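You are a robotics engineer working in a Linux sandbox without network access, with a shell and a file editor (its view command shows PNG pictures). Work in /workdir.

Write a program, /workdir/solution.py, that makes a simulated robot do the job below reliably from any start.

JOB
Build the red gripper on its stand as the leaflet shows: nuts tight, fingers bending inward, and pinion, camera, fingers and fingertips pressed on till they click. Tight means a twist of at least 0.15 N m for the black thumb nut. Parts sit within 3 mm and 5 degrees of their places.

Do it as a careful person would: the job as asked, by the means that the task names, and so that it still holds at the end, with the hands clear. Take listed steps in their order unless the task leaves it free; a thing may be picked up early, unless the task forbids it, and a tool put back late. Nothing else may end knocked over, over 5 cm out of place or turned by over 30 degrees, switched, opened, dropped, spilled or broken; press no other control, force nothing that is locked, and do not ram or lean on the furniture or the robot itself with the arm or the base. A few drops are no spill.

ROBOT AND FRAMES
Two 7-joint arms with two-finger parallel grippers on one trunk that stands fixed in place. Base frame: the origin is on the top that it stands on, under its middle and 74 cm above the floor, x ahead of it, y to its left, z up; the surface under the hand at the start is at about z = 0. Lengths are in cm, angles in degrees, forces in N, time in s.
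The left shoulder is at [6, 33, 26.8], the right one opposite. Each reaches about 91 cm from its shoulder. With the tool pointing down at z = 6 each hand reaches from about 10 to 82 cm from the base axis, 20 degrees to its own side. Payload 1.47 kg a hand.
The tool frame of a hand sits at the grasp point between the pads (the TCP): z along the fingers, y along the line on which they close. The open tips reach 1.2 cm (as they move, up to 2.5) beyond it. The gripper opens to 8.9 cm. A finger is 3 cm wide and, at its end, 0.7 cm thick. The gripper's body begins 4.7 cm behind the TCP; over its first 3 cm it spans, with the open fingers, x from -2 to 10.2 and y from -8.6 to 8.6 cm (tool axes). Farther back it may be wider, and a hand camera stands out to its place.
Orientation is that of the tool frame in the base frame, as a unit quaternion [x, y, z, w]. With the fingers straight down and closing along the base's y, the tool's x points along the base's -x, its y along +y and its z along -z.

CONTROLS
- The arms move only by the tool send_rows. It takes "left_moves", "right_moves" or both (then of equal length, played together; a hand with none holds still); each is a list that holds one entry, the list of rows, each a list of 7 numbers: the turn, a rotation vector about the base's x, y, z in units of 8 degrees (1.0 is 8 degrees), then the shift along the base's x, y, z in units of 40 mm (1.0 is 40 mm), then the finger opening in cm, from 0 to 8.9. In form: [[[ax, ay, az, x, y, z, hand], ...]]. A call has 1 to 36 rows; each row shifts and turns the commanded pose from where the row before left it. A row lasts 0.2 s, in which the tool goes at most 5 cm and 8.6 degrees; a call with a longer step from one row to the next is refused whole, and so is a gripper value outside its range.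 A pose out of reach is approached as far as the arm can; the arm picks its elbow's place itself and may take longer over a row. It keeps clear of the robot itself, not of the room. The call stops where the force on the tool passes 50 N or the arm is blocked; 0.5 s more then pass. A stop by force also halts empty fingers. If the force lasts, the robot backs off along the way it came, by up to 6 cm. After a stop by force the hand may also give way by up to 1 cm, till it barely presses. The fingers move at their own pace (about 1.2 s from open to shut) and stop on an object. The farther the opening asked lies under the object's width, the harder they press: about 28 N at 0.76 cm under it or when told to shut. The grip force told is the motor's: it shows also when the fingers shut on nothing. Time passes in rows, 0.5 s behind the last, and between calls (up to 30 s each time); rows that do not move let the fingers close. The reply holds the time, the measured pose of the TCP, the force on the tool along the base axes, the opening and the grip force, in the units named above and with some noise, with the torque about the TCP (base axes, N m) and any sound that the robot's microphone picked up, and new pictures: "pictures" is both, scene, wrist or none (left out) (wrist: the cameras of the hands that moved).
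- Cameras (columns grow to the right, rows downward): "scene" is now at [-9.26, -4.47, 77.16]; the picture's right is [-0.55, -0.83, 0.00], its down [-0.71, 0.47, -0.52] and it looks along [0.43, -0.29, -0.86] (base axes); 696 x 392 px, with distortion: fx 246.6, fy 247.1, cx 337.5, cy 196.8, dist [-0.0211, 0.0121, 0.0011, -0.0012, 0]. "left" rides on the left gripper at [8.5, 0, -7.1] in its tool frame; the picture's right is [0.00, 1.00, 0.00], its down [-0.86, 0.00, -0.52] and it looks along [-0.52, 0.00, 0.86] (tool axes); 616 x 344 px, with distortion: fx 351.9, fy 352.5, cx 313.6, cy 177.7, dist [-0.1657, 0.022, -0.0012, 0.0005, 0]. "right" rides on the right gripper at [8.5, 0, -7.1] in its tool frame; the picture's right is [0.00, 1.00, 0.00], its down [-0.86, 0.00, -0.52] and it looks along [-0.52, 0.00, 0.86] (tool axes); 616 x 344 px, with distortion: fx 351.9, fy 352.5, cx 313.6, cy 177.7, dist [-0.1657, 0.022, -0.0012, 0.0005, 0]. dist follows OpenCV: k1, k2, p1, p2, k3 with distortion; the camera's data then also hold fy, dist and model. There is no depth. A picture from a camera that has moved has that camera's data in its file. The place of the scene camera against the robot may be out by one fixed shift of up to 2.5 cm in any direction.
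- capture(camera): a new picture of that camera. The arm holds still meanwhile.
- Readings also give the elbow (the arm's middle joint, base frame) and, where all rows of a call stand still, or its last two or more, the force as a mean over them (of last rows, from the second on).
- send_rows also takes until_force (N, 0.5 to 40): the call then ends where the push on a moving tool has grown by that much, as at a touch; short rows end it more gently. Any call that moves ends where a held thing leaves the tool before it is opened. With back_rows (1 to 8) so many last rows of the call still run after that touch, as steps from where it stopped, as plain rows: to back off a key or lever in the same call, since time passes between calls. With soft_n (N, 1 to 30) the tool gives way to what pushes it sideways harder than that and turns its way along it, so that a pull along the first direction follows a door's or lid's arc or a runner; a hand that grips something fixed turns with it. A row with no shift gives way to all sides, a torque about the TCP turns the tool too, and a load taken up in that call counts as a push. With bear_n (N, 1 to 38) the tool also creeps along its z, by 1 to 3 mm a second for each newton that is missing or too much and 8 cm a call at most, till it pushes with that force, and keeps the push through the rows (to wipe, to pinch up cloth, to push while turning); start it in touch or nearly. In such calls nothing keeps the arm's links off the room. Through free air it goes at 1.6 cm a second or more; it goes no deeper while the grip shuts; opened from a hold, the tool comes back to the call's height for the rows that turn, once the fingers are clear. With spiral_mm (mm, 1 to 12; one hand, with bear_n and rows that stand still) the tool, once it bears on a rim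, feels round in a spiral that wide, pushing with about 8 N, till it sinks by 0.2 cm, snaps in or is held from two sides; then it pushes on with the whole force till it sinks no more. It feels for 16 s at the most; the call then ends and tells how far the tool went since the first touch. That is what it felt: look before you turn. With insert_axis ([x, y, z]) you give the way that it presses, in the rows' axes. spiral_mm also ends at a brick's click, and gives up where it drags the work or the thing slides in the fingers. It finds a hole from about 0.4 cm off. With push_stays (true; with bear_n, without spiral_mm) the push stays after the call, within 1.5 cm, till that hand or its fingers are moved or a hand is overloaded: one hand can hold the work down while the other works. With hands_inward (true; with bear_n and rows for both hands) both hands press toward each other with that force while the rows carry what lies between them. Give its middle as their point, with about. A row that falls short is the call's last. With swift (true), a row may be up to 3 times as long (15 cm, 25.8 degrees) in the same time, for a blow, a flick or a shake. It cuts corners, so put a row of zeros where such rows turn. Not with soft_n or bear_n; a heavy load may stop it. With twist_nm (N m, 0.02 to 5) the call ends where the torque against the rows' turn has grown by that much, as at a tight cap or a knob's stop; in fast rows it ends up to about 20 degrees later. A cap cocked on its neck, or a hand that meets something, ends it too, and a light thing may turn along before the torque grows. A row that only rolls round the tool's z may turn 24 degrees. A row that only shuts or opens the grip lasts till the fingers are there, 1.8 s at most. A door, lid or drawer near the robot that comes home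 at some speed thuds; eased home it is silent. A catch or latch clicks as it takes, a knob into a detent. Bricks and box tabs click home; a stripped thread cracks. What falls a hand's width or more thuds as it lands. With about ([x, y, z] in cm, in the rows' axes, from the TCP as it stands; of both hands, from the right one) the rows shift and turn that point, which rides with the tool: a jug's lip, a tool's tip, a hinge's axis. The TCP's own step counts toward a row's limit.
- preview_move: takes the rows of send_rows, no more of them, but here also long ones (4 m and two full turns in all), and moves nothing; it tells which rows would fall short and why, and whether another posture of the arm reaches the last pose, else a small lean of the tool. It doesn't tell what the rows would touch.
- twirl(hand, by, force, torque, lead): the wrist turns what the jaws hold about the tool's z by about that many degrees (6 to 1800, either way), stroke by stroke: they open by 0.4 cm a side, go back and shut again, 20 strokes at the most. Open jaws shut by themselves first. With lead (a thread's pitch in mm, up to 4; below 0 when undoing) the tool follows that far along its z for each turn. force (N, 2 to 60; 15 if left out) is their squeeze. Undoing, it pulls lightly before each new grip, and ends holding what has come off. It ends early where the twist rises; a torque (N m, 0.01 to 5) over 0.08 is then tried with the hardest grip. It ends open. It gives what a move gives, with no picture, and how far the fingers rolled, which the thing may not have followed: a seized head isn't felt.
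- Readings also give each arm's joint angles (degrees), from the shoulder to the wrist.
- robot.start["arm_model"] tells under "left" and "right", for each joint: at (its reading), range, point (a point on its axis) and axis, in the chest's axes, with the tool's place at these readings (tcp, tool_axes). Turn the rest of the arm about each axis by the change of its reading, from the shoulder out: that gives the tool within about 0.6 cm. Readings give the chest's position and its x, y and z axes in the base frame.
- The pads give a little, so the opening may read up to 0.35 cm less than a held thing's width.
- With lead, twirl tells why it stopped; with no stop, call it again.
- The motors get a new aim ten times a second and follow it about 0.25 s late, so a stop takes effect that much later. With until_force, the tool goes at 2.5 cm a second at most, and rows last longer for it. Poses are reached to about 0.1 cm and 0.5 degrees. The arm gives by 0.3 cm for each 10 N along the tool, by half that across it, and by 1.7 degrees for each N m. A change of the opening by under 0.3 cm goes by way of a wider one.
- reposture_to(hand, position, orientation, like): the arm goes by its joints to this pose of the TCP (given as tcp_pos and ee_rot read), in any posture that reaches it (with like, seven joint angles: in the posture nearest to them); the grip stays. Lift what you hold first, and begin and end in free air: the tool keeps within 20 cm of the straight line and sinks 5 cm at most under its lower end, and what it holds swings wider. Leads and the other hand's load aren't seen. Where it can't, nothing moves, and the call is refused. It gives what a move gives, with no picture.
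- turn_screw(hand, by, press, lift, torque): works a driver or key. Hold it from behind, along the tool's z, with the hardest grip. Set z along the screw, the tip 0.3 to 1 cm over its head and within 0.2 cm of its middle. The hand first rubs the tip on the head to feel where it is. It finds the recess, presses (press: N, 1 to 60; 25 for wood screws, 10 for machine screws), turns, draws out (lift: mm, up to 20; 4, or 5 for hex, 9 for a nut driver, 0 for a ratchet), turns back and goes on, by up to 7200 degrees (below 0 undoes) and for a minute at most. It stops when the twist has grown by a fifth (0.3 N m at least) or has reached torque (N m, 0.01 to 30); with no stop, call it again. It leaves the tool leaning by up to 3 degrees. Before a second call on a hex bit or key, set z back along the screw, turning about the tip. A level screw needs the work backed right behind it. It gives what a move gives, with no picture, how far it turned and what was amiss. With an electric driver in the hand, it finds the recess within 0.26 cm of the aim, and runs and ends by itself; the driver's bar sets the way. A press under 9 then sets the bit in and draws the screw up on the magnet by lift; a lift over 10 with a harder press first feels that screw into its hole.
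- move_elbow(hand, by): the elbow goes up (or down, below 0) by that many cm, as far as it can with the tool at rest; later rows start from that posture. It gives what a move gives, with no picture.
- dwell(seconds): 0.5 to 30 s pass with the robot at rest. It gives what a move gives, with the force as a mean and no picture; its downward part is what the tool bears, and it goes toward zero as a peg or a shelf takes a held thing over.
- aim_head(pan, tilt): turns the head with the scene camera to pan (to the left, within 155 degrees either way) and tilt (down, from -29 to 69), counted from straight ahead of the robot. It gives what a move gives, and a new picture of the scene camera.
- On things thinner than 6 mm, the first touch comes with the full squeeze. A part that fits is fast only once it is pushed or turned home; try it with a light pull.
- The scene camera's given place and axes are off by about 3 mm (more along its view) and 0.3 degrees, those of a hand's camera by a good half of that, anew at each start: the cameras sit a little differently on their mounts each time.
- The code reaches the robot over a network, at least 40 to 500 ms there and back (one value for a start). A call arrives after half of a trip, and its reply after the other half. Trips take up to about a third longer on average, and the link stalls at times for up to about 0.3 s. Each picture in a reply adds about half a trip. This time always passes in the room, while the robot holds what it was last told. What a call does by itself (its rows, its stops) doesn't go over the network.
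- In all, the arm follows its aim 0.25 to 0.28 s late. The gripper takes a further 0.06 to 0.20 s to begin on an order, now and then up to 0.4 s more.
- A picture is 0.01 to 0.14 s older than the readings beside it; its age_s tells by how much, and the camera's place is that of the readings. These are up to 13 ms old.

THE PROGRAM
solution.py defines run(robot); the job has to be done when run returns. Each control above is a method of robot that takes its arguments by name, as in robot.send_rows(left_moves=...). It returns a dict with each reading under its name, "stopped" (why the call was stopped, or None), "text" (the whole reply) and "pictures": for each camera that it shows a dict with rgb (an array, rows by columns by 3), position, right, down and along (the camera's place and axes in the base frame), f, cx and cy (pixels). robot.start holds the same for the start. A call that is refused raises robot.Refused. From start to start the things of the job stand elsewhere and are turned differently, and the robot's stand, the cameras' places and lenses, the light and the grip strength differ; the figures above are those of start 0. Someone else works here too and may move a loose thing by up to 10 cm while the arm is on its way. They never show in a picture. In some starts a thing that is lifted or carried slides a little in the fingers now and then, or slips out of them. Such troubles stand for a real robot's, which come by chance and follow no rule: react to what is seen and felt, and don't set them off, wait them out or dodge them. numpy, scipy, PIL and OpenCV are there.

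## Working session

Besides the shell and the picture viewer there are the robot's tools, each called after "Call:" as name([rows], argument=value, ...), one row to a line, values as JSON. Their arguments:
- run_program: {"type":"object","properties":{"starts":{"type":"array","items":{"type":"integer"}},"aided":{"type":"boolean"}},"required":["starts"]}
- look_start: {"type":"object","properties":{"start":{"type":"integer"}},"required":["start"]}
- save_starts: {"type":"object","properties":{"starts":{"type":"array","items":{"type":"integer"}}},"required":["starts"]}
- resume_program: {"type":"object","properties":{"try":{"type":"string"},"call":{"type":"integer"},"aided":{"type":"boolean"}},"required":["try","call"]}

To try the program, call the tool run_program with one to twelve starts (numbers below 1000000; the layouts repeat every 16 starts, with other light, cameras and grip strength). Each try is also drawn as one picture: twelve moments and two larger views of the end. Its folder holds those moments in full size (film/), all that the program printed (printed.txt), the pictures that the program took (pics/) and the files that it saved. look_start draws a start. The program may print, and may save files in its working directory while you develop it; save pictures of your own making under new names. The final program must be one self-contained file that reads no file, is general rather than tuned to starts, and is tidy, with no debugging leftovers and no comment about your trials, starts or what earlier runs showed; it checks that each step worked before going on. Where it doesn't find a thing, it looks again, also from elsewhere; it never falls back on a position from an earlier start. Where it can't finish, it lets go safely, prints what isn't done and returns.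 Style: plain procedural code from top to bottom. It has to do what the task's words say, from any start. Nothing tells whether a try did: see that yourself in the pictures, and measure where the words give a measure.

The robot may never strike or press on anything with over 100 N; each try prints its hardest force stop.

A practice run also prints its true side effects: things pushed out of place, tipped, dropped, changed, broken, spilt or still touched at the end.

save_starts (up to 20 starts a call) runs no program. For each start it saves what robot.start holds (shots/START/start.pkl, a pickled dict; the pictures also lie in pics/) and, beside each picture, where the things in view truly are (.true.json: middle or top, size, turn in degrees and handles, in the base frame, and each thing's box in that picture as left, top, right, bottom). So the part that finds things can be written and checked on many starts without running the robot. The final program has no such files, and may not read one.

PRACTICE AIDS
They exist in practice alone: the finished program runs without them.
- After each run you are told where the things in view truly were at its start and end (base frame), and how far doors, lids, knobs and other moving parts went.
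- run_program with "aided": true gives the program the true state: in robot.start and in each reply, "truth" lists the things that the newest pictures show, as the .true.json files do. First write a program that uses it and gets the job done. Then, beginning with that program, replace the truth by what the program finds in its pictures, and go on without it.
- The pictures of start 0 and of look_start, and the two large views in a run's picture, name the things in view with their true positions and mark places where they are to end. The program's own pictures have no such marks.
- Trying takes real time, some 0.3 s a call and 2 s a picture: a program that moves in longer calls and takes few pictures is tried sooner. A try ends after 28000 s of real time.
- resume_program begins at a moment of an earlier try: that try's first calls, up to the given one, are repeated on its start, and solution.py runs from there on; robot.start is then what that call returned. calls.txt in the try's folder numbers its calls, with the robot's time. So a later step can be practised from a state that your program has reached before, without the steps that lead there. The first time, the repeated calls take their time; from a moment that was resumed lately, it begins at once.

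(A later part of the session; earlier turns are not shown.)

```bash
cd /workdir; cat src/60_grasp.py; cat dev/build.py dev/devtail.py
```

```text
# ---------------------------------------------------------------- choosing a grip and a stance

# The pinches of each part: the axis along which the fingers close, the width, the patch that they touch (the x and y of
# its middle, half its length, its bottom and top) and a cost. Those that cost 5 or more serve only to move a part about.
PINCHES = {
    "driver": [(0, 1.16, 0, 0, 1.68, 1.55, 3.16, 0), (1, 3.36, 0, 0, 0.58, 1.55, 3.16, 2)],
    "servo": [(1, 2.16, 0, 0, 1.98, 1.55, 3.36, 0), (0, 3.96, 0, 0, 1.08, 1.55, 3.36, 2)],
    "sleeve": [(1, 1.38, 0, 0, 0, 0.5, 2.19, 0)],
    "deck": [(1, 5.0, 0, 0, 1.5, 0.2, 1.56, 0), (1, 7.8, 6.15, 0, 0.45, 0.15, 0.6, 7), (1, 7.8, -6.15, 0, 0.45, 0.15, 0.6, 7)],
    "pinion": [(1, 2.0, 0, 0, 0, 0.15, 0.86, 0)],
    "slider": [(1, 1.18, 0, 0, 0.59, 1.15, 3.02, 0), (0, 1.18, 0, 0, 0.59, 1.15, 3.02, 0),
               (1, 2.9, 0, -0.65, 0.9, 0.15, 0.86, 5), (1, 1.14, 3.5, -1.53, 1.0, 0.15, 0.86, 6)],
    "cover": [(1, 5.0, 0, 0, 1.5, 0.15, 0.79, 0), (1, 7.8, 6.15, 0, 0.45, 0.15, 0.79, 7), (1, 7.8, -6.15, 0, 0.45, 0.15, 0.79, 7)],
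    "nut": [(1, 2.0, 0, 0, 0, 0.8, 1.96, 0)],
    "camera": [(1, 2.14, 0, 0, 0, 0.2, 1.32, 0)],
    "finger": [(1, 2.16, 0, 0, 1.08, 0.35, 1.77, 0), (1, 1.36, 1.11, 0, 0.39, 4.55, 5.7, 5), (0, 0.78, 1.11, 0, 0.68, 4.55, 5.7, 5)],
    "fingertip": [(0, 1.48, 0, 0, 1.03, 0.3, 1.98, 0), (1, 2.06, 0, 0, 0.74, 0.3, 1.98, 0)],
}
# The grips that are tried, first the plain ones and then all: leans, shifts along the pads, lifts, and the slack of the fingers.
TIERS = [((0, 15, -15), (0,), (0,), 1.0), ((0, 15, -15, 30, -30, 45, 58), (0, 0.45, -0.45, 0.9, -0.9), (0, 0.7), 0.6)]


def tilt_of(pose):
    return np.degrees(np.arccos(np.clip(pose[2, 2], -1, 1)))


def pad_floor(grip, width):
    """The height of the fingertips' lowest corner."""
    return carry(grip, [[-1.55, 0, tip_reach(width)], [1.55, 0, tip_reach(width)]])[:, 2].min()


def grips_on(kind, pose, leans, shifts, lifts):
    """Tool poses that grip the part at this pose; those with the same key hold it alike."""
    own, grips = [obstacle(solid, pose) for solid in SHAPES[kind]["solids"]], []
    spinning = kind in ROUND and abs(pose[2, 2]) > 0.9
    for number, (axis, width, x, y, half, bottom, top, cost) in enumerate(PINCHES[kind]):
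        closing = np.cross(pose[:3, 2], [0, 0, 1]) if kind in ROUND and not spinning else pose[:3, axis]
        if abs(closing[2]) > 0.2:
            continue
        patch = carry(pose, [[x + along * axis, y + along * (1 - axis), z]
                             for along in np.linspace(-half, half, 5) for z in np.linspace(bottom, top, 9)])
        floor, tip, found = max(0.15, patch[:, 2].min() * (pose[2, 2] > 0.99)), tip_reach(width), []
        for turn, lean, shift, lift in product((0,) if spinning else (0, 180), leans, shifts, lifts):
            grip = (frame(*patch.mean(0), np.degrees(np.arctan2(-closing[0], closing[1])) + turn) @ DOWN
                    @ nudge(turn=(0, lean, 0)) @ frame(1.8 * np.sin(np.radians(lean)) + shift, 0, -tip))
            grip = raised(grip, max(floor, patch[:, 2].min() - 1.0) + lift - pad_floor(grip, width))
            inside = carry(inverse(grip), patch)
            bite = np.minimum(1.5 - np.abs(inside[:, 0]), tip - inside[:, 2]).max()
            if bite > 0.25:
                found.append(dict(pose=grip, width=width, point=carry(inverse(pose), patch.mean(0)),
                                  key=(number, 0 if kind in TWO_WAY and tilt_of(pose) < 8 and not x else turn, lean, shift, lift),
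                                  cost=cost + abs(lean) / 6 + 1.5 * abs(shift) + lift + 0.5 / bite))
        if found:
            free = gaps(placed_balls(np.array([grip["pose"] for grip in found]), hand_balls(width + 0.4)), own) > 0.05
            grips += [grip for grip, clear in zip(found, free) if clear]
    spins = [frame(*pose[:2, 3], 0, yaw) @ frame(*-pose[:2, 3]) for yaw in range(0, 360, 15 if spinning else 360)]
    return [dict(grip, pose=spin @ grip["pose"]) for grip in grips for spin in spins]


def backed(poses, distance, slant):
    """The tool drawn back from these poses: straight up, or with slant up a little and then along its own axis."""
    up = min(distance, 0.9) if slant else distance
    return raised(poses, up) @ frame(z=up - distance)


def stances(w, hand, grips, skip=None, rise=7.0, slack=1.0, slant=False):
    """The ways in which this arm can come down to these grips, the easiest first."""
    obstacles, found = surroundings(w, skip), []
    grips = [grip for grip in grips if norm(carry(grip["pose"], [0, 0, -28])[:2] - SHOULDERS[hand]) < 74]
    for width in {grip["width"] for grip in grips}:
        chosen, balls = [grip for grip in grips if grip["width"] == width], hand_balls(width + slack)
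        poses = np.array([grip["pose"] for grip in chosen])
        room_behind = lambda poses, distance: room_for_hand(w, hand, backed(poses, distance, slant), balls, obstacles)
        room = room_behind(poses, 0)
        for distance in (0.9, 1.8, 3, 5, rise):
            if distance <= rise and (room > 0.08).any():
                room[room > 0.08] = np.minimum(room[room > 0.08], room_behind(poses[room > 0.08], distance))
        live = np.flatnonzero(room > 0.08)
        if not len(live):
            continue
        rises, lofty = rise + np.array([0, 2, 4, 7, 11]), np.zeros((5, len(poses)))
        lofty[:, live] = np.minimum.accumulate([room_behind(poses[live], distance) > 0.08 for distance in rises])
        lofty[:, live] *= np.minimum([room_behind(poses[live], distance) for distance in rises], 2.0)
        rises = rises[(lofty - 0.03 * rises[:, None]).argmax(0)]
        tops = np.array([backed(pose, distance, slant) for pose, distance in zip(poses, rises)])
        for style, penalty in STYLES:
            if not len(live):
                break
            low, low_spare = postures(w, hand, poses[live], style)
            high, high_spare = postures(w, hand, tops[live], seed=low)
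            spare = np.minimum(low_spare, high_spare)
            clear = np.minimum(room_for_arm(w, hand, low, obstacles), room_for_arm(w, hand, high, obstacles))
            good = (spare > 3) & (clear > 0.8)
            for k, index in zip(np.flatnonzero(good), live[good]):
                cost = (chosen[index]["cost"] + penalty + 1 / (room[index] + 0.1) + 12 / spare[k] + 1 / clear[k]
                        + 2 * (2 - lofty[:, index].max()))
                found.append(dict(chosen[index], hand=hand, cost=cost, room=room[index], slack=slack, angles=low[k],
                                  rise=rises[index], slant=slant, top=tops[index], top_angles=high[k]))
            live = live[~good]
    return sorted(found, key=lambda stance: stance["cost"] + effort(w, stance))


def effort(w, stance):
    """The cost of getting to a stance; high where the arm has failed at a posture like it."""
    hand, angles = stance["hand"], stance["top_angles"]
    failures = sum(other == hand and np.abs(angles - failed).max() < 12 for other, failed in w.shunned)
    return np.abs((angles - joints(w, hand)) * [1, 1, 1, 1, 1, 1, 0.4]).max() / 100 + 2 * (hand != w.busy) + 8 * failures


def mounting_costs(w, step, tier):
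    """For each hand and way of holding the part, how hard it is to put it in."""
    if tier not in step["costs"]:
        leans, shifts, lifts, slack = TIERS[tier]
        centred = step["kind"] == "nut"
        grips = grips_on(step["kind"], goal_of(step), (0,) if centred else leans[:3], (0,) if centred else shifts, lifts)
        grips, costs = [grip for grip in grips if PINCHES[step["kind"]][grip["key"][0]][-1] < 5], {}
        for hand in OTHER:
            for stance in stances(w, hand, grips, rise=step["depth"] + 3, slack=0.7):
                costs[hand, stance["key"]] = min(stance["cost"], costs.get((hand, stance["key"]), 99))
        step["costs"][tier] = costs
    return step["costs"][tier]


def symmetries(kind):
    spins = [frame(yaw=yaw) for yaw in range(0, 360, 15 if kind in ROUND else 180 if kind in TWO_WAY else 360)]
    flip = frame(z=SHAPES[kind]["corners"][:, 2].max()) @ DOWN
    return spins + [spin @ flip for spin in spins if kind in REVERSIBLE]


def setting(kind, in_hand, width):
    """The most upright way to put the held part on the bench: the part's resting pose and the tool's, or None."""
    for rest in sorted(RESTS[kind], key=tilt_of):
        grips = rest @ np.array(symmetries(kind)) @ inverse(in_hand)
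        grips = grips[(np.abs(grips[:, 2, 1]) < 0.15) & (grips[:, 2, 2] < 0) & (grips[:, 2, 0] > -0.6) & (grips[:, 2, 0] < 0.88)]
        grip = max(grips, key=lambda grip: min(pad_floor(grip, width), 0.1) - abs(grip[2, 1]), default=None)
        if grip is not None and pad_floor(grip, width) > -0.35:
            return rest, raised(grip, max(0, 0.1 - pad_floor(grip, width)))
    return None


def plan_pick(w, step, thing, near=None):
    """The best stance in which to take this part, or None. It is direct if the part can be put in as it is then held;
    otherwise the part has to be set down elsewhere first, and more upright if it has tipped over."""
    kind, pose, best, tilts = thing["kind"], thing["pose"], None, {}
    for tier, (leans, shifts, lifts, slack) in enumerate(TIERS):
        grips = [grip for grip in grips_on(kind, pose, leans, shifts, lifts) if near is None
                 or norm(grip["pose"][:3, 3] - near["pose"][:3, 3]) < 2 and norm(turn_between(grip["pose"], near["pose"])) < 12]
        costs = mounting_costs(w, step, tier)
        for stance in [stance for hand in ([near["hand"]] if near else OTHER)
                       for stance in stances(w, hand, grips, thing, slack=slack, slant=True)]:
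            key = stance["key"]
            if key not in tilts:
                way = setting(kind, inverse(stance["pose"]) @ pose, stance["width"])
                tilts[key] = tilt_of(way[0]) if way else np.inf
            mounting = costs.get((stance["hand"], key), np.inf) if tilt_of(pose) < 8 else np.inf
            moving = min(costs.values(), default=20) + 7 + tilts[key] / 4
            stance.update(direct=mounting < moving, tilt=tilts[key], total=stance["cost"] + effort(w, stance) + min(mounting, moving))
            if stance["total"] < (best["total"] if best else np.inf):
                best = stance
        if best and best["direct"] and best["total"] < 10:
            break
    return best


def goal_of(step):
    return step["base"]["pose"] @ step["offset"]


def leaflet_steps(stand):
    """The leaflet's steps: each part, what it goes onto and where, and how far it slides on."""
    def step(kind, base, offset, depth):
        return dict(kind=kind, base=base, offset=offset, depth=depth, costs={})

    servo = step("servo", stand, frame(-1, 0, HOUSING_TOP - 1.4), 1.4)
    deck = step("deck", stand, frame(z=DECK_BOTTOM), STUD_TOP - DECK_BOTTOM)
    sliders = [step("slider", deck, frame(yaw=yaw) @ frame(-3.5, 0, DECK_FLOOR - DECK_BOTTOM), 1.0) for yaw in (0, 180)]
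    cover = step("cover", stand, frame(z=COVER_BOTTOM), 2.05)
    fingers = [step("finger", slider, frame(z=COVER_TOP - DECK_FLOOR), 1.22) for slider in sliders]
    return [step("driver", stand, frame(3.6, 0, HOUSING_TOP - 1.4), 1.4), servo,
            *[step("sleeve", stand, frame(x, y, HOUSING_TOP), STUD_TOP - HOUSING_TOP) for x, y in STUDS],
            deck, step("pinion", servo, frame(1, 0, DECK_FLOOR - HOUSING_TOP + 1.4), 0.8), *sliders, cover,
            *[step("nut", stand, frame(x, y, COVER_TOP), STUD_TOP - COVER_TOP) for x, y in STUDS],
            step("camera", cover, frame(z=0.79), 0.64), *fingers,
            *[step("fingertip", finger, frame(1.11, 0, 4.37), 1.33) for finger in fingers]]
# build.py dev [stop_at] [checkpoint file] | final
import sys,glob,re,base64
src=''.join(open(f).read().strip('\n')+'\n\n\n' for f in sorted(glob.glob('/workdir/src/*.py'))).rstrip('\n')+'\n'
if sys.argv[1]=='final':
    src=''.join(l for l in src.splitlines(True) if not re.match(r'\s*(log|checkpoint)\(',l))
else:
    src+=open('/workdir/dev/devtail.py').read()+f"STOP_AT={sys.argv[2] if len(sys.argv)>2 else 99}\nRESUME={base64.b64encode(open(sys.argv[3],'rb').read()) if len(sys.argv)>3 else None}\n"
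compile(src,'solution.py','exec'); open('/workdir/solution.py','w').write(src)

import pickle, time, base64, zlib, traceback
np.set_printoptions(precision=3, suppress=True, linewidth=220)
_LOG = open('log.txt', 'w'); _W = [None]; _N = [0]; _PIC = [0]
def _fmt(a):
    if isinstance(a, (float, np.floating)): return f'{a:.3f}'
    if isinstance(a, (list, tuple)): return '(' + ' '.join(map(_fmt, a)) + ')'
    if isinstance(a, np.ndarray) and a.shape == (7,): return str(a.round().astype(int))
    return str(a).replace('\n', ' | ')
def log(*a): print(f"{_W[0].read['time']:.0f} #{_N[0]}", *map(_fmt, a), file=_LOG, flush=True)
def extra(r): return [l for l in r['text'].split('\n') if not l.startswith(('time','left_','right_','chest','head pan'))], {a: b for a, b in r.items() if not a.startswith(('time','left_','right_','chest','head pan','text','pictures'))}
_order = order; _VIEWS = open('views.pkl', 'wb'); _look = look; _CALLS = open('texts.txt', 'w')
def order(w, name, **k):
    _W[0] = w; _N[0] += 1
    try: r = _order(w, name, **k)
    except w.robot.Refused as e:
        log('REFUSED', name, str(e)[:200]); _N[0] -= 1; raise
    if name != 'capture':
        print(_N[0], name, {a: b for a, b in k.items() if 'moves' not in a and a not in ('position', 'orientation', 'like')}, r['text'].replace('\n', ' | '), file=_CALLS, flush=True)
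    if r.get('stopped') and 'until_force' not in k: log('STOP', name, r['stopped'])
    return r
def look(w, hand):
    v = _look(w, hand)
    pickle.dump(dict(n=_N[0], view={a: (cv2.imencode('.png', b)[1] if a == 'rgb' else b) for a, b in v.items() if a != 'tone'}, held=w.held,
                     things=[(t['kind'], t['pose'], t.get('built')) for t in w.things]), _VIEWS); _VIEWS.flush()
    return v
def checkpoint(w, steps, number):
    robot = w.robot; del w.robot; read = w.read; w.read = {a: b for a, b in read.items() if a != 'pictures'}; over = w.overviews; w.overviews = []
    open(f'cp{number}_{_N[0]}.pkl', 'wb').write(zlib.compress(pickle.dumps((w, steps, _N[0], robot.start['pictures'] if False else None))))
    w.robot, w.read, w.overviews = robot, read, over
    log('=== STEP', number, steps[number]['kind'], 'cpu', time.process_time())
    if number >= STOP_AT: raise SystemExit
_run = run
def run(robot):
    try:
        if RESUME:
            w, steps, _N[0], _ = pickle.loads(zlib.decompress(base64.b64decode(RESUME))); w.robot = robot; w.read.update(robot.start); _W[0] = w
            build(w, steps)
        else: _run(robot)
    except SystemExit: pass
    except Exception: log(traceback.format_exc()); print(traceback.format_exc()[-600:])
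    log('END')
```

```bash
cd /workdir; cat src/65_work.py
```

```text
# ---------------------------------------------------------------- measuring against the stand

def built_blockers(w, skip=None):
    return [(SHAPES[thing["kind"]]["planes"], thing["pose"]) for thing in w.things if thing.get("built") and thing is not skip]


def shift_built(w, drift):
    """Moves the stand's known place, and all that is on it, to where this arm's camera has it."""
    for thing in [thing for thing in w.things if thing.get("built")]:
        thing["pose"] = drift @ thing["pose"]
        add_thing(w, thing)


def stack_top(w):
    return max(solid["high"][2] for thing in w.things if thing.get("built") for solid in thing["obstacles"])


def calibrate(w, hand):
    """Finds how the hand's camera really sits, from pictures of the stand with the wrist rolled."""
    grips = [dict(pose=w.stand["pose"] @ frame(0, 0, stack_top(w) + 7, yaw) @ DOWN, width=WIDE, cost=0) for yaw in range(0, 360, 30)]
    options, views = stances(w, hand, grips, rise=0, slack=0), []
    set_grip(w, hand, WIDE)
    for roll in (-100, 0, 100) if joints(w, hand)[6] < 0 else (100, 0, -100):
        stance = min(options, key=lambda stance: abs(stance["angles"][6] - roll) + 10 * stance["cost"], default=None)
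        if stance and travel(w, hand, stance["pose"], stance["angles"]):
            views.append(look(w, hand))
    place = lambda n, k: inverse(views[k]["told"] @ nudge(n[:3], n[3:6])) @ w.stand["pose"] @ frame(n[6], n[7], 0, n[8])
    numbers, support = fit([(view, STAND, built_blockers(w, w.stand)) for view in views], place, np.zeros(9),
                           [0.1] * 3 + [0.1] * 3 + [0.5, 0.5, 0.5], (12, 8, 5, 3, 2, 1.5, 1.5))
    log("calibrate", hand, len(views), numbers, support, w.stand["pose"][:3, 3])
    if len(views) > 1 and support > 0.4:
        w.correction[hand] = nudge(numbers[:3], numbers[3:6])
        w.calibrated.add(hand)
        shift_built(w, w.stand["pose"] @ frame(numbers[6], numbers[7], 0, numbers[8]) @ inverse(w.stand["pose"]))


def sight_stand(w, view):
    """Takes the stand's place from this view; False if the view doesn't bear it out."""
    blockers, pose = built_blockers(w, w.stand), w.stand["pose"]
    if w.held:
        blockers.append((SHAPES[w.held["kind"]]["planes"], view["tool"] @ w.held["in_hand"]))
    level = frame(*pose[:2, 3], 0, yaw_of(pose))
    placed = lambda n: level @ nudge(n[:3], n[3:])
    numbers, support = fit([(view, STAND, blockers)], lambda n, k: inverse(view["pose"]) @ placed(n), np.zeros(6),
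                           [0.2, 0.2, 0.02, 0.02, 0.02, 0.2], (6, 4, 2, 1.5, 1.5))
    log("  stand", placed(numbers)[:3, 3], numbers, support)
    if support > 0.35:
        shift_built(w, placed(numbers) @ inverse(pose))
    return support > 0.35


def sight_built(w, view, thing, spread):
    """Fits a part on the stand, with this much play along and about its own axes; returns the numbers and their support."""
    blockers, pose = built_blockers(w, thing), thing["pose"]
    if w.held:
        blockers.append((SHAPES[w.held["kind"]]["planes"], view["tool"] @ w.held["in_hand"]))
    numbers, support = fit([(view, SHAPES[thing["kind"]], blockers)], lambda n, k: inverse(view["pose"]) @ pose @ frame(*n),
                           np.zeros(4), spread, (5, 3, 2, 1.5, 1.5))
    log("  built", thing["kind"], numbers, support)
    return numbers, support


def sight_load(w, view, spread, reaches=(5, 3, 2, 1.5, 1.5)):
    """Fits the held part; spread tells how far it may have moved along and about the base's axes as the hand has them."""
    pose = view["tool"] @ w.held["in_hand"]
    pivot = frame(*carry(pose, w.held["point"]), np.degrees(np.arctan2(-view["tool"][0, 1], view["tool"][1, 1])))
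    placed = lambda n: pivot @ nudge(n[:3], n[3:]) @ inverse(pivot) @ pose
    numbers, support = fit([(view, SHAPES[w.held["kind"]], built_blockers(w))], lambda n, k: inverse(view["pose"]) @ placed(n),
                           np.zeros(6), spread, reaches)
    log("  load", w.held["kind"], numbers, support)
    return inverse(view["tool"]) @ placed(numbers), numbers, support


# ---------------------------------------------------------------- picking up and setting down

def holding(w):
    """Whether a part is still between the fingers; where one has slipped out, notes the place."""
    if w.held and opening_of(w, w.held["hand"]) < w.held["opening"] - 0.4:
        log("LOST", w.held["kind"], tool(w, w.held["hand"])[:3, 3])
        w.hints += [(w.held["kind"], place * [1, 1, 0]) for place in (w.held["origin"], tool(w, w.held["hand"])[:3, 3])]
        w.tipped.add(w.held["kind"])
        w.held = None
    return w.held is not None


def open_for(w, stance):
    opening = min(WIDE, stance["width"] + stance["slack"] + 2 * np.clip(stance["room"] - 0.25, 0, 0.6))
    if not -0.4 < w.grip[stance["hand"]] - opening < 0.1:
        set_grip(w, stance["hand"], opening)


def hover(w, stance):
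    hand = stance["hand"]
    use_arm(w, hand)
    if hand not in w.calibrated:
        calibrate(w, hand)
    if not step_clear(w, hand, stance["width"] + 2):
        step_out(w, hand)
    open_for(w, stance)
    return travel(w, hand, stance["top"], stance["top_angles"])


def descend(w, stance, bias, beyond=0.0):
    """Down along the stance's way in, till it is there or touches something."""
    hand, top = stance["hand"], bias @ stance["top"]
    if norm(w.aim[hand][:3, 3] - top[:3, 3]) > 0.7 or norm(turn_between(w.aim[hand], top)) > 4:
        glide(w, hand, top)
    distances = [*np.linspace(stance["rise"], 0.9, int(min(stance["rise"] * 2, 26)))[1:], 0.5, 0.25, 0.08, 0]
    distances += list(np.arange(-0.1, -beyond, -0.1))
    return play(w, hand, [bias @ backed(stance["pose"], distance, stance["slant"]) for distance in distances], until_force=5)


def withdraw(w, stance):
    """Back along the stance's way in, from where the hand is."""
    hand = stance["hand"]
    left = max(1.0, norm(stance["top"][:3, 3] - w.aim[hand][:3, 3]))
    play(w, hand, [backed(w.aim[hand], share * left, stance["slant"]) for share in eased(left, 1.6)])


def grasp(w, thing, stance, view):
    """From above the part: goes down, grips it and lifts it. False if it isn't in the hand then."""
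    hand, width, kind = stance["hand"], stance["width"], thing["kind"]
    open_for(w, stance)
    blocked = descend(w, stance, nudge(tool(w, hand)[:3, 3] - view["tool"][:3, 3]))["stopped"]
    log("  down", bool(blocked), tool(w, hand)[:3, 3] - stance["pose"][:3, 3])
    if not blocked:
        opening = w.grip[hand]
        set_grip(w, hand, max(0, width - 1.5))
        log("  grip", opening_of(w, hand), w.read[hand + "_grasp_force"], w.read[hand + "_wrist_force"])
        if -0.45 < opening_of(w, hand) - width < 0.3:
            view = look(w, hand)
            moved, point = view["tool"] @ inverse(stance["pose"]), carry(thing["pose"], stance["point"])
            gripped = frame(*carry(moved, point)[:2], 0, yaw_of(moved)) @ frame(*-point[:2]) @ thing["pose"]
            w.held = dict(kind=kind, hand=hand, width=width, opening=opening_of(w, hand), point=stance["point"], origin=point,
                          in_hand=inverse(view["tool"]) @ gripped)
            w.held["in_hand"] = sight_load(w, view, [0.3, 0.1, 1e-4, 1e-4, 1e-4, 1e-4 if kind in ROUND else 2], (7, 4, 3, 2, 1.5, 1.5))[0]
            forget(w, thing)
        else:
            set_grip(w, hand, opening)
    if not w.held:
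        w.shunned.append((hand, stance["top_angles"]))
    withdraw(w, stance)
    return holding(w)


def let_go(w, stance):
    hand = stance["hand"]
    set_grip(w, hand, w.held["opening"] + np.clip(0.45 + 2 * (stance["room"] - 0.1), 0.55, 1.1))
    w.held = None
    withdraw(w, stance)


def free_spots(w, hand):
    """Places on the bench with much room around them that are handy for this arm."""
    cells = GRID[::4, ::4].reshape(-1, 3)
    room = cv2.distanceTransform(np.uint8(w.ground < 0), cv2.DIST_L2, 5)[::4, ::4].ravel() / 2 + 2
    for height in (0.5, 9):
        room = np.minimum(room, gaps(np.c_[cells + [0, 0, height], np.zeros(len(cells))][:, None], surroundings(w), 11.0))
    far = {side: norm(cells[:, :2] - SHOULDERS[side]) for side in OTHER}
    score = (room - 0.05 * norm(cells - w.stand["pose"][:3, 3]) - 0.3 * np.maximum(0, np.abs(far[hand] - 42) - 14)
             - 0.05 * np.maximum(0, far[OTHER[hand]] - 60) - 99 * ~on_bench(w, cells, 8))
    for _ in range(6):
        spot = cells[score.argmax()]
        if room[score.argmax()] > 0.5 * np.ptp(SHAPES[w.held["kind"]]["corners"], axis=0).max() + 1.5:
            yield spot, score.max()
        score[norm(cells - spot) < 8] = -999


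def set_down(w, step):
    """Puts the held part on the bench, as upright as may be, where it is easy to take again."""
    hand, kind, in_hand = w.held["hand"], w.held["kind"], w.held["in_hand"]
    way = setting(kind, in_hand, w.held["width"])
    if way is None:
        return False
    rest, grip = way
    places = [(frame(*spot[:2], 0, yaw) @ frame(*-middle_of(kind, rest)[:2]), score)
              for spot, score in free_spots(w, hand) for yaw in range(0, 360, 30)]
    options = stances(w, hand, [dict(pose=place @ grip, width=w.held["width"], cost=-score / 2, part=place @ rest)
                                for place, score in places], slant=True)[:16:2]
    for stance in options:
        again = plan_pick(w, step, dict(kind=kind, pose=stance["part"]))
        stance["total"] = stance["cost"] + (again["total"] if again else 99)
        if again and (again["direct"] or again["tilt"] < tilt_of(rest) - 30):
            stance["total"] -= 20
            break
    for stance in sorted(options, key=lambda stance: stance.get("total", 99))[:4]:
        log("set down", kind, stance["part"][:3, 3], tilt_of(rest), stance["angles"], stance["cost"], stance.get("total"))
        if holding(w) and travel(w, hand, stance["top"], stance["top_angles"]):
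            descend(w, stance, np.eye(4), 0.45)
            if holding(w):
                let_go(w, stance)
                add_thing(w, dict(kind=kind, pose=stance["part"], score=1.3, scores={kind: 1.3}, merit=0.9, sharpness=0))
                return True
    return False


def fetch(w, step):
    """Finds a part for this step and takes it in a grip with which it can be put in."""
    kind = step["kind"]
    for attempt in range(20):
        if not candidates(w, kind) and not look_for(w, kind):
            return False
        thing = candidates(w, kind)[0]
        stance = plan_pick(w, step, thing)
        if stance is None:
            log("no pick", kind, thing["pose"][:2, 3])
            thing.update(score=thing["score"] - 0.3, merit=0)
            w.hints.append((kind, thing["pose"][:3, 3]))
            continue
        log("fetch", kind, stance["hand"], thing["pose"][:2, 3], tilt_of(thing["pose"]), thing["score"], stance["key"], stance["angles"], stance["direct"], stance["total"], stance["room"])
        if not hover(w, stance):
            continue
        view = look(w, stance["hand"])
        seen = [part for part in notice(w, view) if part["kind"] == kind
                and norm(middle_of(kind, part["pose"]) - middle_of(kind, thing["pose"])) < 1.5]
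        log("  seen", [(t["pose"][:2, 3], t["agreement"], t["support"], t["marks"]) for t in seen])
        if not seen:
            thing.update(score=thing["score"] - 0.3, merit=thing["merit"] - 0.3)
            w.hints.append((kind, thing["pose"][:3, 3]))
            w.shunned.append((stance["hand"], stance["top_angles"]))
            continue
        exact = plan_pick(w, step, seen[0], stance)
        if exact and exact["total"] < stance["total"] + 4 and np.abs(exact["top_angles"] - joints(w, stance["hand"])).max() < 35:
            if grasp(w, seen[0], exact, view) and (exact["direct"] or not set_down(w, step)) and holding(w):
                return True
    return False


# ---------------------------------------------------------------- putting in

def seat_for(w, step, pose):
    """The tool's pose when the held part is in its place, with the part turned as little as may be from this pose."""
    goal = goal_of(step)
    period = 1e-6 if step["kind"] in ROUND else 180 if step["kind"] in TWO_WAY else 360
    turn = yaw_of(pose) - yaw_of(goal)
    return goal @ frame(yaw=turn - wrap(turn, period)) @ inverse(w.held["in_hand"])


def bring(w, step):
    """Carries the held part to above its place; returns the stance, or None."""
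    hand, kind = w.held["hand"], step["kind"]
    yaws = range(0, 360, 15 if kind in ROUND else 180 if kind in TWO_WAY else 360)
    grips = [dict(pose=goal_of(step) @ frame(yaw=yaw) @ inverse(w.held["in_hand"]), width=w.held["width"]) for yaw in yaws]
    for grip in grips:
        eye = (grip["pose"] @ MOUNT)[:2, 3]
        grip["cost"] = -(w.stand["pose"][:2, 3] - grip["pose"][:2, 3]) @ (grip["pose"][:2, 3] - eye) / 150
    rise = stack_top(w) + 2.5 - goal_of(step)[2, 3]
    for stance in (stances(w, hand, grips, rise=rise, slack=0.7) or stances(w, hand, grips, rise=rise, slack=0.3))[:4]:
        log("bring", stance["top"][:3, 3], stance["angles"], stance["cost"], stance["room"])
        if travel(w, hand, stance["top"], stance["top_angles"]):
            return stance
        if not holding(w):
            break
    return None


def settle_at(w, hand, pose, tries):
    """Brings the held part as exactly as may be to where it is with the tool at this pose, a short way off."""
    reach = 0.8 * np.abs(SHAPES[w.held["kind"]]["corners"][:, :2]).max()
    for _ in range(tries):
        now = tool(w, hand)
        miss, turn = now[:3, 3] - pose[:3, 3], np.radians(turn_between(now, pose))
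        if norm(miss[:2]) + reach * abs(turn[2]) * (w.held["kind"] not in ROUND) < 0.05 and abs(miss[2]) < 0.25 and norm(turn) < 0.015:
            break
        goal = nudge(pose[:3, 3], np.degrees(turn)) @ nudge(-w.aim[hand][:3, 3]) @ w.aim[hand]
        if not jump(w, hand, goal, postures(w, hand, goal, seed=joints(w, hand))[0][0]):
            glide(w, hand, goal)
    log("  settled", tool(w, hand)[:3, 3] - pose[:3, 3], turn_between(pose, tool(w, hand)))


def line_up(w, step, height, first):
    """Measures the stand and the held part in one picture, and sets the part this high over its place."""
    hand, base = w.held["hand"], step["base"]
    view = look(w, hand)
    sight_stand(w, view)
    if base is not w.stand and first:
        numbers, support = sight_built(w, view, base, [0.08, 0.04, 1e-4, 0.3])
        if support > 0.45:
            base["pose"] = base["pose"] @ frame(*numbers)
    in_hand, numbers, support = sight_load(w, view, [0.3, 0.02, 0.3, 1e-3, 4, 1e-3], (9, 6, 4, 3, 2, 1.5, 1.5))
    if support > 0.3 and (norm(numbers[:3]) > 0.25 or abs(numbers[4]) > 2.5):
        log("SLID")
        w.held["in_hand"] = in_hand
    seat = seat_for(w, step, view["tool"] @ w.held["in_hand"]) @ inverse(view["tool"]) @ tool(w, hand)
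    log("  off", seat[:3, 3] - tool(w, hand)[:3, 3], turn_between(tool(w, hand), seat))
    settle_at(w, hand, raised(seat, height), 1 if first else 2)
    return seat


def sink(w, step, seat, lowest, force):
    """Straight down, slowly where the part meets the rim and the bottom, unless the push grows by force first."""
    hand = w.held["hand"]
    heights = [w.aim[hand][2, 3] - seat[2, 3]]
    while heights[-1] > lowest and len(heights) < 36:
        heights.append(heights[-1] - (0.4 if 0.9 < heights[-1] < step["depth"] - 0.3 else 0.1))
    if heights[1:]:
        play(w, hand, [raised(w.aim[hand], height - heights[0]) for height in heights[1:]], until_force=force)
    log("  sink", force, tool(w, hand)[:3, 3] - seat[:3, 3], w.read[hand + "_wrist_force"], bool(w.read["stopped"]), w.heard)
    return tool(w, hand)[2, 3] - seat[2, 3]


def screw_on(w, hand):
    """Turns the nut till it is tight."""
    for _ in range(2):
        reply = order(w, "twirl", hand=hand, by=1800, force=15, torque=0.22, lead=0.8)
        log("  twirl", tool(w, hand)[:3, 3], extra(reply))
        w.aim[hand], w.grip[hand] = tool(w, hand), opening_of(w, hand)
        if reply["stopped"]:
            return True
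    return False


def insert(w, step):
    """Lines the held part up and pushes it home. False if it has slipped out or won't go in."""
    hand, depth, kind = w.held["hand"], step["depth"], step["kind"]
    allowed = 0.8 if kind == "nut" else 0.25
    for attempt in range(3):
        for first in (True, False):
            if not holding(w):
                return False
            seat = line_up(w, step, depth + 0.3, first)
        w.heard = ""
        left = sink(w, step, seat, -0.4, 4)
        if holding(w) and left > max(allowed, 0.5 * depth * (kind in CLICKING)) and "snap" not in w.heard:
            reply = play(w, hand, [w.aim[hand]] * 2, bear_n=10, spiral_mm=3, insert_axis=[0, 0, -1])
            left = tool(w, hand)[2, 3] - seat[2, 3]
            log("  spiral", tool(w, hand)[:3, 3] - seat[:3, 3], extra(reply)[0])
        for force in (12, 28):
            if kind in CLICKING and "snap" not in w.heard and holding(w):
                left = sink(w, step, seat, -1.2, force)
        if not holding(w):
            return False
        if "snap" in w.heard if kind in CLICKING else left < allowed:
            return screw_on(w, hand) or True if kind == "nut" else True
        glide(w, hand, raised(w.aim[hand], depth + 2.5 - left), 1.0)
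    return False


def seated(w, step, hand):
    """Whether a picture shows the part in its place; notes exactly where it is."""
    view = look(w, hand)
    step.update(pose=goal_of(step), built=True)
    add_thing(w, step)
    sight_stand(w, view)
    numbers, support = sight_built(w, view, step, [0.1, 0.1, 1e-4, 1e-4 if step["kind"] in ROUND else 1])
    sight_built(w, view, step, [0.003, 0.003, 0.3, 1e-4])
    if support > 0.4:
        step["pose"] = step["pose"] @ frame(*numbers)
    return True


def mount(w, step):
    for attempt in range(6):
        if not fetch(w, step):
            return False
        stance = bring(w, step)
        if stance and insert(w, step):
            let_go(w, stance)
            if seated(w, step, stance["hand"]):
                return True
        elif holding(w) and not set_down(w, step) and holding(w):
            return False
        elif stance and tool(w, stance["hand"])[2, 3] < stance["top"][2, 3] - 1 and norm((tool(w, stance["hand"]) - stance["top"])[:2, 3]) < 2:
            withdraw(w, stance)
    return False
```

```bash
cd /workdir; python3 dev/build.py dev
```

```text
(no output)
```

Call:
run_program(starts=[1,3,9,7])

```text
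start 1: the program ran to its end; ended at 139 s after 97 calls; force stops 0; side effects: gr driver is still touched; picture: runs/014_start1/film.png
truly, at the start (base frame, cm): servo motor middle [19.5, -12.6, 2.5], turned 179.0 degrees; spacer sleeve middle [7.4, 20.4, 1.1], turned 151.0 degrees; spacer sleeve middle [12.1, 18.1, 1.1], turned -71.0 degrees; spacer sleeve middle [30.7, 26.1, 1.1], turned -50.0 degrees; guide deck middle [38.4, 31.5, 0.8], turned -80.0 degrees; slotted cover middle [32.1, -3.8, 0.7], turned 179.0 degrees; toothed slider middle [24.4, 29.9, 1.6], turned 94.0 degrees; toothed slider middle [28.6, -22.1, 1.6], turned 70.0 degrees; black thumb nut middle [12.5, 23.5, 1.0], turned -150.0 degrees; black thumb nut middle [28.0, -16.0, 1.0], turned 85.0 degrees; black thumb nut middle [19.1, 6.0, 1.0], turned -164.0 degrees; black thumb nut middle [23.5, -27.6, 1.0], turned -173.0 degrees; brass pinion middle [39.1, 16.6, 0.5], turned 148.0 degrees; gripper finger middle [11.9, 6.8, 2.9], turned -147.0 degrees; rubber fingertip middle [16.7, 13.5, 1.0], turned -179.0 degrees; gripper finger middle [38.7, -17.1, 2.9], turned -127.0 degrees
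truly, at the end (base frame, cm): servo motor middle [19.5, -12.6, 2.5], turned 179.0 degrees; motor driver middle [33.0, 30.8, 36.0], turned -88.0 degrees; spacer sleeve middle [7.4, 20.4, 1.1], turned 151.0 degrees; spacer sleeve middle [12.1, 18.1, 1.1], turned -71.0 degrees; spacer sleeve middle [30.7, 26.1, 1.1], turned -50.0 degrees; spacer sleeve middle [19.4, 39.7, 1.1], turned 90.0 degrees; guide deck middle [38.4, 31.5, 0.8], turned -80.0 degrees; slotted cover middle [32.1, -3.8, 0.7], turned 179.0 degrees; toothed slider middle [24.4, 29.9, 1.6], turned 94.0 degrees; toothed slider middle [28.6, -22.1, 1.6], turned 70.0 degrees; black thumb nut middle [12.5, 23.5, 1.0], turned -150.0 degrees; black thumb nut middle [28.0, -16.0, 1.0], turned 85.0 degrees; black thumb nut middle [19.1, 6.0, 1.0], turned -164.0 degrees; black thumb nut middle [23.5, -27.6, 1.0], turned -173.0 degrees; brass pinion middle [39.1, 16.6, 0.5], turned 148.0 degrees; gripper finger middle [11.9, 6.8, 2.9], turned -147.0 degrees
Not done: the driver and the steps after it.

start 3: the program ran to its end; ended at 555 s after 232 calls; force stops 0; side effects: none; picture: runs/014_start3/film.png
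truly, at the start (base frame, cm): servo motor middle [17.1, -24.9, 2.5], turned -86.0 degrees; motor driver middle [11.3, -12.4, 1.6], turned -15.0 degrees; spacer sleeve middle [38.1, -20.7, 1.1], turned 86.0 degrees; spacer sleeve middle [38.4, -24.2, 1.1], turned -17.0 degrees; spacer sleeve middle [45.2, -8.9, 1.1], turned -109.0 degrees; spacer sleeve middle [13.9, -19.8, 1.1], turned -123.0 degrees; guide deck middle [37.0, -10.3, 0.8], turned -86.0 degrees; slotted cover middle [32.7, -45.2, 0.7], turned -9.0 degrees; toothed slider middle [21.4, 12.5, 1.6], turned -46.0 degrees; toothed slider middle [49.2, -65.9, 1.6], turned 131.0 degrees; black thumb nut middle [23.2, -34.0, 1.0], turned 65.0 degrees; black thumb nut middle [22.3, -52.0, 1.0], turned 154.0 degrees; black thumb nut middle [24.9, -17.7, 1.0], turned -86.0 degrees; black thumb nut middle [28.8, -62.5, 1.0], turned 139.0 degrees; brass pinion middle [18.4, -17.6, 0.5], turned -164.0 degrees; gripper finger middle [7.1, -21.3, 2.9], turned -93.0 degrees
truly, at the end (base frame, cm): servo motor middle [17.1, -24.9, 2.5], turned -86.0 degrees; motor driver middle [19.9, -4.3, 1.6], turned 150.0 degrees; spacer sleeve middle [38.1, -20.7, 1.1], turned 86.0 degrees; spacer sleeve middle [38.4, -24.2, 1.1], turned -17.0 degrees; spacer sleeve middle [45.2, -8.9, 1.1], turned -109.0 degrees; spacer sleeve middle [13.9, -19.8, 1.1], turned -123.0 degrees; guide deck middle [37.0, -10.3, 0.8], turned -86.0 degrees; slotted cover middle [32.7, -45.2, 0.7], turned -9.0 degrees; toothed slider middle [21.4, 12.5, 1.6], turned -46.0 degrees; toothed slider middle [49.2, -65.9, 1.6], turned 131.0 degrees; black thumb nut middle [23.2, -34.0, 1.0], turned 65.0 degrees; black thumb nut middle [22.3, -52.0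, 1.0], turned 154.0 degrees; black thumb nut middle [24.9, -17.7, 1.0], turned -86.0 degrees; black thumb nut middle [28.8, -62.5, 1.0], turned 139.0 degrees; brass pinion middle [18.4, -17.6, 0.5], turned -164.0 degrees; gripper finger middle [7.1, -21.3, 2.9], turned -93.0 degrees
Not done: the driver and the steps after it.

start 9: the program ran to its end; ended at 347 s after 158 calls; force stops 0; side effects: none; picture: runs/014_start9/film.png
truly, at the start (base frame, cm): servo motor middle [11.1, -20.0, 2.5], turned -74.0 degrees; motor driver middle [21.7, -7.7, 1.6], turned -151.0 degrees; spacer sleeve middle [23.6, -23.0, 1.1], turned -159.0 degrees; spacer sleeve middle [27.7, -26.3, 1.1], turned -142.0 degrees; spacer sleeve middle [36.3, -32.4, 1.1], turned -153.0 degrees; spacer sleeve middle [34.6, -22.9, 1.1], turned 82.0 degrees; guide deck middle [41.4, -22.3, 0.8], turned 90.0 degrees; slotted cover middle [39.9, -57.0, 0.7], turned -100.0 degrees; toothed slider middle [17.3, 3.5, 1.6], turned 66.0 degrees; toothed slider middle [38.6, -44.4, 1.6], turned 82.0 degrees; black thumb nut middle [30.8, -80.2, 1.0], turned -123.0 degrees; black thumb nut middle [22.8, -44.4, 1.0], turned 115.0 degrees; black thumb nut middle [16.6, -73.3, 1.0], turned 89.0 degrees; black thumb nut middle [27.7, -55.3, 1.0], turned -41.0 degrees; brass pinion middle [5.9, -23.6, 0.5], turned -90.0 degrees; gripper finger middle [23.9, -64.0, 2.9], turned 88.0 degrees
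truly, at the end (base frame, cm): servo motor middle [14.2, -13.9, 2.5], turned -30.0 degrees; motor driver middle [29.3, -41.6, 4.0], turned 90.0 degrees; spacer sleeve middle [23.6, -23.0, 1.1], turned -159.0 degrees; spacer sleeve middle [27.7, -26.3, 1.1], turned -142.0 degrees; spacer sleeve middle [36.3, -32.4, 1.1], turned -153.0 degrees; spacer sleeve middle [34.6, -22.9, 1.1], turned 82.0 degrees; guide deck middle [41.4, -22.3, 0.8], turned 90.0 degrees; slotted cover middle [39.9, -57.0, 0.7], turned -100.0 degrees; toothed slider middle [17.3, 3.5, 1.6], turned 66.0 degrees; toothed slider middle [38.6, -44.4, 1.6], turned 82.0 degrees; black thumb nut middle [30.8, -80.2, 1.0], turned -123.0 degrees; black thumb nut middle [22.8, -44.4, 1.0], turned 115.0 degrees; black thumb nut middle [16.6, -73.3, 1.0], turned 89.0 degrees; black thumb nut middle [27.7, -55.3, 1.0], turned -41.0 degrees; brass pinion middle [5.9, -23.6, 0.5], turned -90.0 degrees; gripper finger middle [23.9, -64.0, 2.9], turned 88.0 degrees
Not done: the servo and the steps after it.

start 7: the program ran to its end; ended at 591 s after 296 calls; force stops 0; side effects: none; picture: runs/014_start7/film.png
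truly, at the start (base frame, cm): servo motor middle [17.8, 19.5, 2.5], turned 63.0 degrees; motor driver middle [31.2, 46.5, 1.6], turned -32.0 degrees; spacer sleeve middle [65.3, 22.7, 1.1], turned 146.0 degrees; spacer sleeve middle [20.7, 25.4, 1.1], turned -84.0 degrees; spacer sleeve middle [26.0, 29.5, 1.1], turned -98.0 degrees; spacer sleeve middle [42.1, 23.6, 1.1], turned 162.0 degrees; guide deck middle [51.9, 21.3, 0.8], turned -129.0 degrees; slotted cover middle [9.0, -16.6, 0.7], turned 50.0 degrees; toothed slider middle [39.7, 33.9, 1.6], turned -65.0 degrees; toothed slider middle [26.4, -18.6, 1.6], turned -42.0 degrees; black thumb nut middle [33.5, 1.4, 1.0], turned -169.0 degrees; black thumb nut middle [13.4, 10.5, 1.0], turned -27.0 degrees; black thumb nut middle [19.6, -12.3, 1.0], turned -39.0 degrees; black thumb nut middle [36.7, 10.4, 1.0], turned -127.0 degrees; brass pinion middle [43.6, 37.9, 0.5], turned -98.0 degrees; gripper finger middle [17.3, 7.1, 2.9], turned -117.0 degrees
truly, at the end (base frame, cm): servo motor middle [29.9, 16.8, 4.9], turned -135.0 degrees; motor driver middle [26.7, 13.5, 4.0], turned -135.0 degrees; spacer sleeve middle [65.3, 22.7, 1.1], turned 146.0 degrees; spacer sleeve middle [20.7, 25.4, 1.1], turned -84.0 degrees; spacer sleeve middle [26.0, 29.5, 1.1], turned -98.0 degrees; spacer sleeve middle [35.8, 18.3, 4.9], turned 108.0 degrees; guide deck middle [51.9, 21.3, 0.8], turned -129.0 degrees; slotted cover middle [9.0, -16.6, 0.7], turned 50.0 degrees; toothed slider middle [39.7, 33.9, 1.6], turned -65.0 degrees; toothed slider middle [26.4, -18.6, 1.6], turned -42.0 degrees; black thumb nut middle [33.5, 1.4, 1.0], turned -169.0 degrees; black thumb nut middle [13.4, 10.5, 1.0], turned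 -27.0 degrees; black thumb nut middle [19.6, -12.3, 1.0], turned -39.0 degrees; black thumb nut middle [36.7, 10.4, 1.0], turned -127.0 degrees; brass pinion middle [43.6, 37.9, 0.5], turned -98.0 degrees; gripper finger middle [17.3, 7.1, 2.9], turned -117.0 degrees
Not done: the sleeve and the steps after it.
```

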